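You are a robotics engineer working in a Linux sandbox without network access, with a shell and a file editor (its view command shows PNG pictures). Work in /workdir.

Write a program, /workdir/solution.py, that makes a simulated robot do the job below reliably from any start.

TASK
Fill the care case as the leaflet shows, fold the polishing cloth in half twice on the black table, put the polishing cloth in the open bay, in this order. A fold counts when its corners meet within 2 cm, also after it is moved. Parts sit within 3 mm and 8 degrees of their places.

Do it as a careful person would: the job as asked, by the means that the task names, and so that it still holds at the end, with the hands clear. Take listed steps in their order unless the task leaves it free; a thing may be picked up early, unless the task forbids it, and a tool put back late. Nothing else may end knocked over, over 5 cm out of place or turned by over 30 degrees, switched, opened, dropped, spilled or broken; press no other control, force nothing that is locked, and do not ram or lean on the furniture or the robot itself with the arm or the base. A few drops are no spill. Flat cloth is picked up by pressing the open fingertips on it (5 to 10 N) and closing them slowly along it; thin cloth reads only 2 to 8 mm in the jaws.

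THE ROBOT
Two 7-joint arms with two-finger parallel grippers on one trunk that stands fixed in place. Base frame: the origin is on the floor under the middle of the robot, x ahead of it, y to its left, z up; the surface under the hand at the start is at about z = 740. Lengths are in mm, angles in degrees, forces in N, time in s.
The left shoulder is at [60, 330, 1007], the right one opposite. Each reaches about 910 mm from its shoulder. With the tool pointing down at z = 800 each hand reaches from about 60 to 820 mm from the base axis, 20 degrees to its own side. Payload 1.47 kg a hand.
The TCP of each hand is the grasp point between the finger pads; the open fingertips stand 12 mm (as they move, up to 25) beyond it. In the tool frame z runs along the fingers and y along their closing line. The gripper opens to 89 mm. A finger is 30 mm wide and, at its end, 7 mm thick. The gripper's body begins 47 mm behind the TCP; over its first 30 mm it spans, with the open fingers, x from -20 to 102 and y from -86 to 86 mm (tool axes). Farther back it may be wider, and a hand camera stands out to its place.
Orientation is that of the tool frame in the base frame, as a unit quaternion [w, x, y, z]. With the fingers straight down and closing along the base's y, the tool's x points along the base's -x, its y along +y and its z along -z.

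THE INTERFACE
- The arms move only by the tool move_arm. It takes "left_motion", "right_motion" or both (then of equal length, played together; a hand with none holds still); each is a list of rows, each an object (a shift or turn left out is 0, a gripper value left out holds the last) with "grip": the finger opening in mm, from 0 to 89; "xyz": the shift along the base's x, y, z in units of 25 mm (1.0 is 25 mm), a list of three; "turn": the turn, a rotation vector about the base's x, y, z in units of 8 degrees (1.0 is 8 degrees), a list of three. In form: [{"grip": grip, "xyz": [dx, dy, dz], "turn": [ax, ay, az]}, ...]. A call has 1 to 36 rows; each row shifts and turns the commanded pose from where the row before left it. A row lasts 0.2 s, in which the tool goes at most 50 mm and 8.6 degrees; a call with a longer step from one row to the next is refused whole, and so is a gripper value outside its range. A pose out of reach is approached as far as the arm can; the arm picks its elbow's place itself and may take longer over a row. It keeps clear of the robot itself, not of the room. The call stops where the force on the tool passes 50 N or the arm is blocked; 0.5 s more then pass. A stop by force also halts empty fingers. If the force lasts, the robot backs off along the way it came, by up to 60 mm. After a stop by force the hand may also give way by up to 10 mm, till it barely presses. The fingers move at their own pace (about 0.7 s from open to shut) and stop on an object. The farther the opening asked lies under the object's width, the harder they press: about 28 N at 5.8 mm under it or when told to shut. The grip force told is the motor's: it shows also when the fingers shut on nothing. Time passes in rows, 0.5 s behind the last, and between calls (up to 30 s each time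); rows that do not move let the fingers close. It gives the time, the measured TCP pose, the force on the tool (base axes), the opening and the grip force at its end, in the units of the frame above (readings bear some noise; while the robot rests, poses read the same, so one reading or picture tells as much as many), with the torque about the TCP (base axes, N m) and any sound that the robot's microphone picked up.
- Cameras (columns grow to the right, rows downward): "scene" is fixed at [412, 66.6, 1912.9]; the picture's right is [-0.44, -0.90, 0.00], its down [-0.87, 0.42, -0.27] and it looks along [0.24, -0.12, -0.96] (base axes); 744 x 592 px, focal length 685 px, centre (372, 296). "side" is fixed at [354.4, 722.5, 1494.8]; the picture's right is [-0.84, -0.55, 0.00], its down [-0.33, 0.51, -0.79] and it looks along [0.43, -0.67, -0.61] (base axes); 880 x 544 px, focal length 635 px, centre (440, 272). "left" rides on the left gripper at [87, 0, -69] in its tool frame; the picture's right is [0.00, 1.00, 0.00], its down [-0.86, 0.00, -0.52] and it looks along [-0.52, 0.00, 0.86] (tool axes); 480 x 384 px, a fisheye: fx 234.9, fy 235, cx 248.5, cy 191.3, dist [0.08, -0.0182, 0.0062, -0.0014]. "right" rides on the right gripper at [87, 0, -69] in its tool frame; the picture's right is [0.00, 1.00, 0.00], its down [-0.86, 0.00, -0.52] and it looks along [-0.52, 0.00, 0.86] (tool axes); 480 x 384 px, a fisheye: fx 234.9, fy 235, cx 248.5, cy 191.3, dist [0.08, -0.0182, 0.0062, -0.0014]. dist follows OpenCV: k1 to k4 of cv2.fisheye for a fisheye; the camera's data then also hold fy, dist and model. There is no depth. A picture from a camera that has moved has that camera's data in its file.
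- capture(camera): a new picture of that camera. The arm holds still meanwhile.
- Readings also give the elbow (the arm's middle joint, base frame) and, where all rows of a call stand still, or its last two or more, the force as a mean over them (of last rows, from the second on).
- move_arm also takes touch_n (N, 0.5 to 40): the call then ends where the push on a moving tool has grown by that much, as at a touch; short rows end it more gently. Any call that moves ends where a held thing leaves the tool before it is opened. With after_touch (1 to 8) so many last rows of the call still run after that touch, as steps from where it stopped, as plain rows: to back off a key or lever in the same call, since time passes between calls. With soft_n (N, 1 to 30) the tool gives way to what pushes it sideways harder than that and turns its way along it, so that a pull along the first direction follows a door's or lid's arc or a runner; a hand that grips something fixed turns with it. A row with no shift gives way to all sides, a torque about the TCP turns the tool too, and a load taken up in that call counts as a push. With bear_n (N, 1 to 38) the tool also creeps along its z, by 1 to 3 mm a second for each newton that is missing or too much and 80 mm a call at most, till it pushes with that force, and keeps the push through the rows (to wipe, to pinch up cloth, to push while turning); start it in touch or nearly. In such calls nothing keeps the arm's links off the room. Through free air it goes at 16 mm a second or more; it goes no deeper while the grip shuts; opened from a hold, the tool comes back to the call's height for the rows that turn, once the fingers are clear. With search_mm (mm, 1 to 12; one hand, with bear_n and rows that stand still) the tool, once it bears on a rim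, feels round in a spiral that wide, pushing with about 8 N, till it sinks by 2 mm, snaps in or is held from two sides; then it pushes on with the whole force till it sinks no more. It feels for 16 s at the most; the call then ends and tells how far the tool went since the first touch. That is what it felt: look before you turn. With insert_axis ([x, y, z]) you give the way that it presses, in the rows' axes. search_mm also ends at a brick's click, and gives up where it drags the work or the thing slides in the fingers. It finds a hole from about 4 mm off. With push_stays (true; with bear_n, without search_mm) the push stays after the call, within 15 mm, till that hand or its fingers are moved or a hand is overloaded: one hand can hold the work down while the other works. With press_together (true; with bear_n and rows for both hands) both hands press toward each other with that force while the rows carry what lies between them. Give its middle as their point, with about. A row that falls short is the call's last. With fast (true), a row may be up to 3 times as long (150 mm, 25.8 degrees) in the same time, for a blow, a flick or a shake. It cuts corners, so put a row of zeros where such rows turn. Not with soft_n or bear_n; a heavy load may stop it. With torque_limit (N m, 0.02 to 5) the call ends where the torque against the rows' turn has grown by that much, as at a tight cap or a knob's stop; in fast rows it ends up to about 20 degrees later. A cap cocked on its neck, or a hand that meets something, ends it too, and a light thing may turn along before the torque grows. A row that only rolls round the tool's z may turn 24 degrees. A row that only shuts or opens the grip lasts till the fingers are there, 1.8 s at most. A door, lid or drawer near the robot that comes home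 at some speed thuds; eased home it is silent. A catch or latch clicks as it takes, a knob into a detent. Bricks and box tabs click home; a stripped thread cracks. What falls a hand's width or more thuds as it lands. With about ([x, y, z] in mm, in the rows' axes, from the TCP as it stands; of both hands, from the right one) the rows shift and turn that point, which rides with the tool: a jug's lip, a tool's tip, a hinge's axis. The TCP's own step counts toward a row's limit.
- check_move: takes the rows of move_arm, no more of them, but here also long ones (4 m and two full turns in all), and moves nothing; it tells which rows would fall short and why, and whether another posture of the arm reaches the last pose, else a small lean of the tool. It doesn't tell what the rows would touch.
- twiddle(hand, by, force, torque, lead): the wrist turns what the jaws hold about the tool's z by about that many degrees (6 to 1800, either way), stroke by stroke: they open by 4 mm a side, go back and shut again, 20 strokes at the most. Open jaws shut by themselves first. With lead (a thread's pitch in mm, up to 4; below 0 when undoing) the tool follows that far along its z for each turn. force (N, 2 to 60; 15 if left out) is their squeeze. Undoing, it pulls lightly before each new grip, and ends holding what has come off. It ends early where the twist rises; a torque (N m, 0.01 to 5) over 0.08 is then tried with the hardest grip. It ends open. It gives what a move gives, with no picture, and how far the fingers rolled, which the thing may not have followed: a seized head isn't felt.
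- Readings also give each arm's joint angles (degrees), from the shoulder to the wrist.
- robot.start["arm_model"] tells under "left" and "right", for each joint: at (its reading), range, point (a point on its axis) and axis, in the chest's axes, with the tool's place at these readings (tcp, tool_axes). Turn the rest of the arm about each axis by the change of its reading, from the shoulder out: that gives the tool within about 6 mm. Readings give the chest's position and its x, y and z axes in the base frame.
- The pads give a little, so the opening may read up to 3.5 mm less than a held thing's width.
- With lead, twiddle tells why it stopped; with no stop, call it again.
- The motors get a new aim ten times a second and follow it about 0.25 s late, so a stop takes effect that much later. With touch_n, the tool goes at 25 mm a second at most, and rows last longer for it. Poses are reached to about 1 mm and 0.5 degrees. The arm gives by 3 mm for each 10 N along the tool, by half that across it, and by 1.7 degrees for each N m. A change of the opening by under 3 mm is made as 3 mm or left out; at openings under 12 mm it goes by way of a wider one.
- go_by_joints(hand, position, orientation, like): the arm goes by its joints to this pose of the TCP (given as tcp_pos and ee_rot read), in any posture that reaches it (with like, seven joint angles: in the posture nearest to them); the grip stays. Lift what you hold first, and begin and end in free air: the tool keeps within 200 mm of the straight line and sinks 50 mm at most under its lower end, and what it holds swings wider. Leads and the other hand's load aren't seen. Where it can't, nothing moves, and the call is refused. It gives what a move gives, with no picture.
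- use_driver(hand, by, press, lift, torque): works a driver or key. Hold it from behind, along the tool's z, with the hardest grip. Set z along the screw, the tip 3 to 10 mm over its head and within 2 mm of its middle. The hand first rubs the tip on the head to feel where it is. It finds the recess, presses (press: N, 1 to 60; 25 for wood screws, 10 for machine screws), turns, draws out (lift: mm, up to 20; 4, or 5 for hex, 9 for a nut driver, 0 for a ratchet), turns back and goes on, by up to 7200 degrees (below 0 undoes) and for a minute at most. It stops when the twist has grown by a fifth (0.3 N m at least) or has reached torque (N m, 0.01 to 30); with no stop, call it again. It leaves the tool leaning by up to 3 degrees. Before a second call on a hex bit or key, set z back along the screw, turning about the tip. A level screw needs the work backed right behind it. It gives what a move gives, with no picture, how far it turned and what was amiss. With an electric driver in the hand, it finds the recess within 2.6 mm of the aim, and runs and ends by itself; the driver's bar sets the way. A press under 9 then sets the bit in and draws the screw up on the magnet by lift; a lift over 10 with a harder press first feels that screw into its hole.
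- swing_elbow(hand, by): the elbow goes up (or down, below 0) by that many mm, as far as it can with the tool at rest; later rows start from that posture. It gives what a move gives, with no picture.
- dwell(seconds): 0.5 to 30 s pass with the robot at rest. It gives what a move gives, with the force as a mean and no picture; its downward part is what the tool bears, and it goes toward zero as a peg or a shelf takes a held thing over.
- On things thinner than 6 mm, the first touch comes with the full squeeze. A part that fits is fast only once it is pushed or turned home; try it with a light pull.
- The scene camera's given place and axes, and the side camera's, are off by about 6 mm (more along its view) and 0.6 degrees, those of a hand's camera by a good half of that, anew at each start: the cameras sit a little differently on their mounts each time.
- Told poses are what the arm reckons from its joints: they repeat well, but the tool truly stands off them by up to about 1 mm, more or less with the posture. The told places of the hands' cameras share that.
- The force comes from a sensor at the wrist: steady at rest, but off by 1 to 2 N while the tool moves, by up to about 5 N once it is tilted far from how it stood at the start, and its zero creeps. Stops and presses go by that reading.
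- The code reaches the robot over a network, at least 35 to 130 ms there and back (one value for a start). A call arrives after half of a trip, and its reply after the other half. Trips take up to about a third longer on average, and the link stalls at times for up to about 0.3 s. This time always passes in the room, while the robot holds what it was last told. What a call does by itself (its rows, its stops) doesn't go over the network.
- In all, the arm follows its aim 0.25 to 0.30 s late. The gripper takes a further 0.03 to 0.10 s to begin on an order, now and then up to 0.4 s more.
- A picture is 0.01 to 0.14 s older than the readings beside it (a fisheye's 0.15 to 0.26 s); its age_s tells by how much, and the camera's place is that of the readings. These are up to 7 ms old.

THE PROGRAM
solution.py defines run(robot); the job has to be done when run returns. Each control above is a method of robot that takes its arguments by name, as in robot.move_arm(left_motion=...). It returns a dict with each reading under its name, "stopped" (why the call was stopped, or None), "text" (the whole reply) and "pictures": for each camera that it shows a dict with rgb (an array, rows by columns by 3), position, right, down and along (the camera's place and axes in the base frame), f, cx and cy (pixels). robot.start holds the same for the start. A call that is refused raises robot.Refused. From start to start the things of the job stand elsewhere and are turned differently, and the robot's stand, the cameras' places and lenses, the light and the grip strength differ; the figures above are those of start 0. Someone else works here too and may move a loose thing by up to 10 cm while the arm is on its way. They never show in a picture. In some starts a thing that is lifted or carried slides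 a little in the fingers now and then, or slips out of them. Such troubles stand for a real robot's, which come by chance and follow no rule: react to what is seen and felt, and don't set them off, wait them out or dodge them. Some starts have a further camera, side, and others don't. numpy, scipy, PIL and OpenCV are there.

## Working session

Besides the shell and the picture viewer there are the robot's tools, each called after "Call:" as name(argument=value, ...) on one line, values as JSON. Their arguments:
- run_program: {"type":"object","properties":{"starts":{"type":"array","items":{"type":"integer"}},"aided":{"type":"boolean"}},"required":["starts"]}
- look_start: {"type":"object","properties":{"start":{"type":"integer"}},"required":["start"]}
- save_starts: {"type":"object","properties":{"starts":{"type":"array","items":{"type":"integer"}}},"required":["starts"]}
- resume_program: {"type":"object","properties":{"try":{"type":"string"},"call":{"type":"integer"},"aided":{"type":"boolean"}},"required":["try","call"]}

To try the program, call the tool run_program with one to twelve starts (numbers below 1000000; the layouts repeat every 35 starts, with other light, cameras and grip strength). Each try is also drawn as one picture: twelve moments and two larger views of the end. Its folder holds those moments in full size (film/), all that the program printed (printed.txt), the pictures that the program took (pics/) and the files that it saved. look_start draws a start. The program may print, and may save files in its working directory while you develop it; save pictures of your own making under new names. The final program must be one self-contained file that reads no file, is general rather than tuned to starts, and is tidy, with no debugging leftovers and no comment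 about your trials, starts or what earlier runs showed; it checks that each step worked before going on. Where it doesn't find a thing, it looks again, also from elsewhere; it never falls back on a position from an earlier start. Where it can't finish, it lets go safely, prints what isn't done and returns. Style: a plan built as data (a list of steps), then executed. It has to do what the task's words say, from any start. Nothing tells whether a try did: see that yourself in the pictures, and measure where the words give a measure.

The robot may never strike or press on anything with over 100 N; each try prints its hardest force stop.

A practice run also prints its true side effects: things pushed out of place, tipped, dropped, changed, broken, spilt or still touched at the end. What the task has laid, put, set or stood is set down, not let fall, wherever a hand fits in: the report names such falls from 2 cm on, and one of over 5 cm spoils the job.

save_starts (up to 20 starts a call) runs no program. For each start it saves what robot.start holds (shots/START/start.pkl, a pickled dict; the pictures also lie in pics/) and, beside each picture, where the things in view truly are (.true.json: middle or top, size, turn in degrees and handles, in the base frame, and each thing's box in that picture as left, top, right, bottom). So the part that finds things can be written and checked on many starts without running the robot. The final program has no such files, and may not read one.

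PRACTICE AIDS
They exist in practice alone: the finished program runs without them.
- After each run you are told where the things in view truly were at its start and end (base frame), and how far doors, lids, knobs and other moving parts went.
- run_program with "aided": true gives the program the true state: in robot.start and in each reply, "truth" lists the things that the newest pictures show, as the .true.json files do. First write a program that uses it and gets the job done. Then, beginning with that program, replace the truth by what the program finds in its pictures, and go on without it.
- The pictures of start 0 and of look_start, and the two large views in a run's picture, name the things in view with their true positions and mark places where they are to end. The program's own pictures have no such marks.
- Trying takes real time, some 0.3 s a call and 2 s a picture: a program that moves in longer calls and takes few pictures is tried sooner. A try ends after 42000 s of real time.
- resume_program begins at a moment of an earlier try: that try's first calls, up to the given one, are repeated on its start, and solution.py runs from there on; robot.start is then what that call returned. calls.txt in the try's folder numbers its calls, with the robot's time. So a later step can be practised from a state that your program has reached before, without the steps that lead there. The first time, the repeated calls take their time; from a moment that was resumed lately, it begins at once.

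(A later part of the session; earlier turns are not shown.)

```bash
cd /workdir; ls; ls src exp tools; wc -l src/* exp/*; cat src/a_base.py
```

```text
__pycache__
build.sh
exp
pics
runs
shots
solution.py
src
start0
tools
view
exp:
cl.py
cl2.py
cl3.py
cl4.py
e1.py
e2.py
e3.py
e4.py
e5.py
e6.py
e7.py
lib.py

src:
a_base.py
b_body.py

tools:
common.py
show.py
sum.sh
  180 src/a_base.py
  129 src/b_body.py
  115 exp/cl.py
   71 exp/cl2.py
   63 exp/cl3.py
   38 exp/cl4.py
   33 exp/e1.py
   63 exp/e2.py
    9 exp/e3.py
   11 exp/e4.py
  109 exp/e5.py
    5 exp/e6.py
   12 exp/e7.py
   61 exp/lib.py
  899 total
"""Fill the record care case, fold the polishing cloth twice and lay it in the open bay.

Lengths are in mm, angles in degrees, forces in N; places are in the robot's base frame.
"""
import copy
import itertools
from dataclasses import dataclass, field, replace

import cv2
import numpy as np
from scipy import ndimage
from scipy.optimize import least_squares
from scipy.spatial.transform import Rotation

HANDS = ("left", "right")
OTHER = {"left": "right", "right": "left"}
SIDE = {"left": 1.0, "right": -1.0}
OPEN = 89.0


class Trouble(Exception):
    """A step did not work; the message says what was seen or felt."""


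# ---------------------------------------------------------------- geometry

def norm(v):
    return float(np.linalg.norm(v))


def unit(v):
    return np.asarray(v, float) / max(norm(v), 1e-9)


def heading(degrees):
    return np.array([np.cos(np.radians(degrees)), np.sin(np.radians(degrees))])


def bearing(v):
    return float(np.degrees(np.arctan2(v[1], v[0])))


def wrap(degrees, period=360.0):
    return (degrees + period / 2) % period - period / 2


def across(v):
    return np.array([-v[1], v[0]])


def at(xy, z):
    """Points of the plane, raised to the height z."""
    xy = np.asarray(xy, float)[..., :2]
    return np.concatenate([xy, np.broadcast_to(z, xy.shape[:-1])[..., None]], -1)


def tip_length(gap):
    """How far the fingertips stand beyond the TCP; they swing on a 55 mm link."""
    return -30.0 + float(np.sqrt(55.0 ** 2 - (gap / 2 - 9.0) ** 2))


@dataclass(frozen=True)
class Pose:
    """A TCP place, the bearing of the tool's camera side, and the lean of the fingers.

    The lean is a level vector: the way the fingers point, as long as their angle to the plumb line.
    """
    pos: np.ndarray
    yaw: float
    lean: np.ndarray = field(default_factory=lambda: np.zeros(2))

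    @property
    def rot(self):
        upright = Rotation.from_euler("xz", [180.0, self.yaw], degrees=True)
        return Rotation.from_rotvec([self.lean[1], -self.lean[0], 0.0], degrees=True) * upright

    @property
    def axes(self):
        return self.rot.as_matrix()

    @classmethod
    def of(cls, pos, rot, yaw_near):
        finger = rot.apply([0.0, 0.0, 1.0])
        lean = unit(finger[:2]) * np.degrees(np.arccos(np.clip(-finger[2], -1, 1)))
        upright = Rotation.from_rotvec([-lean[1], lean[0], 0.0], degrees=True) * rot
        yaw = yaw_near + wrap(bearing(upright.apply([1.0, 0.0, 0.0])) - yaw_near)
        return cls(np.array(pos, float), yaw, lean)

    @classmethod
    def by_tip(cls, tip, yaw, lean=(0.0, 0.0), gap=0.0):
        """The pose that puts the middle of the fingertips at tip."""
        pose = cls(np.asarray(tip, float), yaw, np.asarray(lean, float))
        return pose.shifted(-tip_length(gap) * pose.axes[:, 2])

    def tip(self, gap=0.0):
        return self.pos + tip_length(gap) * self.axes[:, 2]

    def shifted(self, by):
        return replace(self, pos=self.pos + by)

    def raised(self, by):
        return self.shifted([0.0, 0.0, by])

    def at_height(self, z):
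        return replace(self, pos=at(self.pos, z))

    def toward(self, other, share):
        return Pose(self.pos + share * (other.pos - self.pos), self.yaw + share * (other.yaw - self.yaw),
                    self.lean + share * (other.lean - self.lean))


class View:
    """One picture with its camera."""

    def __init__(self, picture):
        self.rgb = np.asarray(picture["rgb"])
        self.pos = np.array(picture["position"], float)
        axes = np.array([picture[k] for k in ("right", "down", "along")], float).T
        self.axes = Rotation.from_matrix(axes).as_matrix()
        self.focal = np.array([picture["f"], picture.get("fy", picture["f"])], float)
        self.centre = np.array([picture["cx"], picture["cy"]], float)
        self.dist = np.array(picture["dist"], float) if picture.get("model") == "fisheye" else None

    def remounted(self, fix):
        """The same picture with its camera shifted (mm) and turned (degrees) about its own axes."""
        view = copy.copy(self)
        view.pos = self.pos + self.axes @ fix[:3]
        view.axes = self.axes @ Rotation.from_rotvec(fix[3:], degrees=True).as_matrix()
        return view

    def _bend(self, angle):
        return angle * np.polyval([*self.dist[::-1], 1.0], angle ** 2)

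    def project(self, points):
        local = (np.asarray(points, float) - self.pos) @ self.axes
        if self.dist is None:
            return self.centre + self.focal * local[..., :2] / np.maximum(local[..., 2:], 1e-3)
        off = np.maximum(np.linalg.norm(local[..., :2], axis=-1, keepdims=True), 1e-9)
        angle = np.minimum(np.arctan2(off, local[..., 2:]), 1.5)
        return self.centre + self.focal * local[..., :2] / off * self._bend(angle)

    def rays(self, pixels):
        flat = (np.asarray(pixels, float) - self.centre) / self.focal
        off = np.maximum(np.linalg.norm(flat, axis=-1, keepdims=True), 1e-9)
        if self.dist is None:
            angle = np.arctan(off)
        else:
            angles = np.linspace(0.0, 1.5, 1000)
            angle = np.interp(off, self._bend(angles), angles)
        return np.concatenate([flat / off * np.sin(angle), np.cos(angle)], -1) @ self.axes.T

    def on_level(self, pixels, z):
        rays = self.rays(pixels)
        return self.pos + rays * (z - self.pos[2]) / np.minimum(rays[..., 2:], -1e-3)

    def sample(self, points, image=None):
        """The picture's values at a grid of points in the room; zero outside the picture."""
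        pixels = self.project(points).astype(np.float32)
        return cv2.remap(self.rgb if image is None else image, pixels[..., 0], pixels[..., 1], cv2.INTER_LINEAR)


class Grid:
    """A level raster as seen from above, with x upward and y to the left."""

    def __init__(self, centre, half, cell):
        self.cell = cell
        self.corner = np.asarray(centre, float)[:2] + half
        self.shape = tuple(int(n) for n in np.broadcast_to(half, 2) * 2 / cell)
        self.xy = self.place(np.stack(np.indices(self.shape)[::-1], -1))

    def place(self, pixels):
        return self.corner - np.asarray(pixels, float)[..., ::-1] * self.cell

    def pixel(self, xy):
        return ((self.corner - np.asarray(xy, float)[..., :2]) / self.cell)[..., ::-1]

    def read(self, image, xy, outside=0.0):
        pixels = self.pixel(xy)
        return ndimage.map_coordinates(np.asarray(image, np.float32), np.atleast_2d(pixels).T[::-1], order=1,
                                       cval=outside).T.reshape(pixels.shape[:-1])
```

```bash
cd /workdir; cat src/b_body.py; cat exp/lib.py
```

```text
# ---------------------------------------------------------------- the robot

ROW_TIME = 0.2
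MOST_ROWS = 36
WRIST_BACK, WRIST_OUT, ARM_SPAN = 247.0, 76.0, 634.0
ROLL_RANGE = 135.0


class Body:
    """Both arms and the cameras. It keeps track of the commanded poses, as rows are relative."""

    def __init__(self, robot):
        self.robot = robot
        self.now = robot.start
        chest = np.array(self.now["chest position"])
        self.shoulder = {h: chest + robot.start["arm_model"][h]["point"][0] for h in HANDS}
        self.mount = {h: np.zeros(6) for h in HANDS}
        self.aim = {}
        for hand in HANDS:
            roll = SIDE[hand] * self.now[hand + "_joint angles"][6]
            self.aim[hand] = self.measured(hand, self.outward(hand, self.now[hand + "_tcp_pos"]) + roll)

    def measured(self, hand, yaw_near=None):
        w, x, y, z = self.now[hand + "_ee_rot"]
        yaw_near = self.aim[hand].yaw if yaw_near is None else yaw_near
        return Pose.of(self.now[hand + "_tcp_pos"], Rotation.from_quat([x, y, z, w]), yaw_near)

    def gap(self, hand):
        return self.now[hand + "_finger_gap"]

    def force(self, hand):
        return np.array(self.now[hand + "_force"])

    def outward(self, hand, xy):
        """The bearing from the shoulder to a place; the wrist rolls about equally far to both sides of it."""
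        return bearing(np.asarray(xy)[:2] - self.shoulder[hand][:2])

    def stretch(self, hand, pose):
        """How far the wrist is from the shoulder at this pose."""
        finger = pose.axes[:, 2]
        span = pose.pos - WRIST_BACK * finger - self.shoulder[hand]
        along = span @ finger
        return float(np.hypot(along, norm(span - along * finger) - WRIST_OUT))

    def reaches(self, hand, pose):
        roll = abs(pose.yaw - self.outward(hand, pose.pos))
        return roll <= ROLL_RANGE and 220.0 <= self.stretch(hand, pose) <= ARM_SPAN

    def reaching(self, hand, tip, yaw, gap=0.0):
        """The most upright pose that brings the fingertips to a place."""
        out = heading(self.outward(hand, tip))
        for lean in np.arange(0.0, 45.0):
            pose = Pose.by_tip(tip, yaw, lean * out, gap)
            if self.stretch(hand, pose) <= ARM_SPAN - 4.0:
                break
        return pose

    def look(self, camera):
        view = View(self.robot.capture(camera=camera)["pictures"][camera])
        return view.remounted(self.mount[camera]) if camera in HANDS else view

    def send(self, rows, **options):
        self.now = self.robot.move_arm(**{hand + "_motion": r for hand, r in rows.items()}, **options)
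        return self.now["stopped"]

    def set_grip(self, hands, openings, **options):
        """Work the fingers through a list of openings, one to a row, while the arms stand."""
        hands = [hands] if isinstance(hands, str) else hands
        return self.send({h: [{"grip": float(g)} for g in np.atleast_1d(openings)] for h in hands}, **options)

    def _spaced(self, paths, speed):
        """Cut paths of equally many poses into rows, with a soft start and a soft end."""
        turn_rate = max(speed, 240.0) / 240.0 * 7.8
        legs = [max(max(norm(b.pos - a.pos) / (speed * ROW_TIME), 1e-3,
                        np.hypot(b.yaw - a.yaw, norm(b.lean - a.lean)) / turn_rate)
                    for a, b in pairs) for pairs in zip(*(itertools.pairwise(p) for p in paths.values()))]
        marks = np.concatenate([[0.0], np.cumsum(legs)])
        soft_in, soft_out = ([0.5], [0.5, 0.15]) if speed > 80.0 else ([], [])
        steps = soft_in + [1.0] * max(int(np.ceil(marks[-1] - sum(soft_in + soft_out))), int(speed <= 80.0)) + soft_out
        places = np.interp(np.cumsum(steps) / sum(steps) * marks[-1], marks, np.arange(len(marks)))
        whole = np.minimum(places.astype(int), len(legs) - 1)
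        return {hand: [path[0]] + [path[i].toward(path[i + 1], place - i) for i, place in zip(whole, places)]
                for hand, path in paths.items()}

    def move(self, paths, speed=240.0, grip=None, rest=0, pressing=False, **options):
        """Take one or both hands through their poses. Returns whether a touch ended the move."""
        paths = {h: [self.aim[h]] + (p if isinstance(p, list) else [p]) for h, p in paths.items()}
        poses = {h: p + [p[-1]] * rest for h, p in self._spaced(paths, speed).items()}
        if speed > 240.0:
            options["fast"] = True
        for first in range(0, len(next(iter(poses.values()))) - 1, MOST_ROWS):
            part = {h: p[first:first + MOST_ROWS + 1] for h, p in poses.items()}
            stopped = self.send({h: [self._row(a, b, grip) for a, b in itertools.pairwise(p)]
                                 for h, p in part.items()}, **options)
            self.aim.update({h: p[-1] for h, p in part.items()})
            touched = bool(stopped) and "touch_n" in options and "as was asked" in stopped
            short = [h for h in part if self._off(h, self.aim[h]) > 8.0]
            for hand in part:
                if touched:
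                    line = unit(part[hand][-1].pos - part[hand][0].pos)
                    gone = (self.measured(hand).pos - part[hand][0].pos) @ line
                    self.aim[hand] = replace(part[hand][0], pos=part[hand][0].pos + gone * line)
                elif stopped or short or (not pressing and self._off(hand, self.aim[hand]) > 2.0):
                    self.aim[hand] = self.measured(hand)
            if touched:
                return True
            if stopped or short:
                raise Trouble(stopped or f"the {short[0]} arm fell short of its aim")
        return False

    def _off(self, hand, pose):
        actual = self.measured(hand)
        return max(norm(actual.pos - pose.pos), 2.0 * np.degrees((actual.rot * pose.rot.inv()).magnitude()))

    @staticmethod
    def _row(a, b, grip):
        row = {"xyz": ((b.pos - a.pos) / 25.0).tolist(),
               "turn": ((b.rot * a.rot.inv()).as_rotvec(degrees=True) / 8.0).tolist()}
        return row if grip is None else {**row, "grip": float(grip)}

    def trim(self, hand, pose):
        """Take out what is left between the measured pose and the wanted one."""
        for _ in range(2):
            if self._off(hand, pose) < 0.6:
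                break
            self.send({hand: [self._row(self.measured(hand), pose, None), {}]})
        self.aim[hand] = pose

import time, sys, os, pickle, traceback, json
LOG=open('log.txt','w'); T0=time.time()
START=int(os.getcwd().split('start')[-1].split('_')[0]) if 'start' in os.getcwd() else 0
def log(*a): print(*a,file=LOG,flush=True)
def r0(a,n=0): return np.round(np.asarray(a,float),n).astype(int if n==0 else float).tolist()
_Body=Body
class Body(_Body):
    k=0
    def T(s,name): return [t for t in s.truth if t['name']==name][0]
    def __init__(s,robot):
        if 'arm_model' not in robot.start:
            robot.start['arm_model']={h:{'point':[np.array([60.,SIDE[h]*330,0])]} for h in HANDS}
        super().__init__(robot); s.truth=robot.start.get('truth',[]); s.verbose=True
    def note(s,r):
        if 'truth' in r: s.truth=list({t['name']:t for t in s.truth+r['truth']}.values())
    def corners(s): return np.array(s.T('polishing cloth')['own_corners'])
    def cl(s):
        try: t=s.T('polishing cloth'); return f"{r0(t['own_corners'])} {t['lies_open']}"
        except Exception: return ''
    def send(s,rows,**kw):
        st=super().send(rows,**kw); n=s.now; s.note(n)
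        extra=[l for l in n['text'].split('\n') if not l.startswith(('left_','right_','time','chest')) and 'allow a turn' not in l]
        who=[f.name for f in traceback.extract_stack()[:-1] if f.name not in('move','set_grip')][-1]
        log(f"  [{n['time']:.1f} r{time.time()-T0:.0f}] {who}",*[f"{h[0]} {r0(n[h+'_tcp_pos'],1)} y{s.measured(h).yaw:.0f} l{norm(s.measured(h).lean):.0f} F{n[h+'_force']} g{n[h+'_finger_gap']}" for h in rows],' '.join(extra)[:170],s.cl() if s.verbose else '')
        return st
    def look(s,camera,tag=''):
        r=s.robot.capture(camera=camera); s.note(r); s.k+=1
        p=r['pictures'][camera]
        tag=tag or traceback.extract_stack()[-2].name
        os.makedirs('obs',exist_ok=True)
        pickle.dump(dict(pic={k:v for k,v in p.items() if k!='rgb'},file=sorted(f for f in os.listdir('pics') if f.endswith(camera+'.png'))[-1],cam=camera,tag=tag,truth=s.truth,now={k:v for k,v in s.now.items() if k not in('pictures','truth','text','arm_model')},mount=s.mount.get(camera)),open(f'obs/{s.k:03d}.pkl','wb'))
        log(f'  pic {s.k} {camera} {tag}')
        v=View(p)
        return v.remounted(s.mount[camera]) if camera in HANDS else v
def yaw_for(B,h,xy,close_dir,prefer=None):
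    if prefer is None: prefer=B.outward(h,xy)
    return prefer+wrap(bearing(close_dir)+90-prefer,180)
def home(h): return Pose(np.array([330.,SIDE[h]*430,1000.]),SIDE[h]*20)
PARTS={'groove wash bottle':(34,98),'stylus drops vial':(22,60),'bubble level':(42,32),'singles adapter':(38,38),'tip putty pot':(28,40),'groove brush':(26,38)}
def clear_parts(B,ylim=400):
    tb=B.T('black table')['top']; h='left'; lim=max(tb[1]+ylim-20,330)
    spots=[np.array([tb[0]-325+k*70,tb[1]+y]) for y in (600,520) for k in range(4)]
    for n,(d,ht) in list(PARTS.items())*2:
        try: t=B.T(n)
        except IndexError: continue
        if t['centre'][1]>lim or t['centre'][2]<740: continue
        if t.get('tilt',0)>20: ht=30
        yaw=yaw_for(B,h,t['centre'],across(heading(t['yaw']))) if 'brush' in n else B.outward(h,t['centre'])
        g=B.reaching(h,at(t['centre'],740+max(ht-45,8)),yaw,d)
        try:
            B.move({h:[B.reaching(h,g.tip()+[0,0,110],yaw),g]},speed=500,grip=d+25); B.set_grip(h,[d-6])
            free=[p for p in spots if all(norm(p-u['centre'][:2])>62 for u in B.truth if u['name'] in PARTS)]
            q=replace(g,pos=at(free[0],g.pos[2]+2))
            B.move({h:[B.reaching(h,g.tip()+[0,0,110],yaw),q.at_height(880),q]},speed=400)
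        except Trouble as e: log('clear',n,e)
        B.set_grip(h,[d+20]); B.move({h:B.reaching(h,at(B.aim[h].pos,880),B.aim[h].yaw)},speed=500); B.look('scene','cleared')
def run(robot):
    B=Body(robot)
    try: experiment(B)
    except Exception: log(traceback.format_exc())
```

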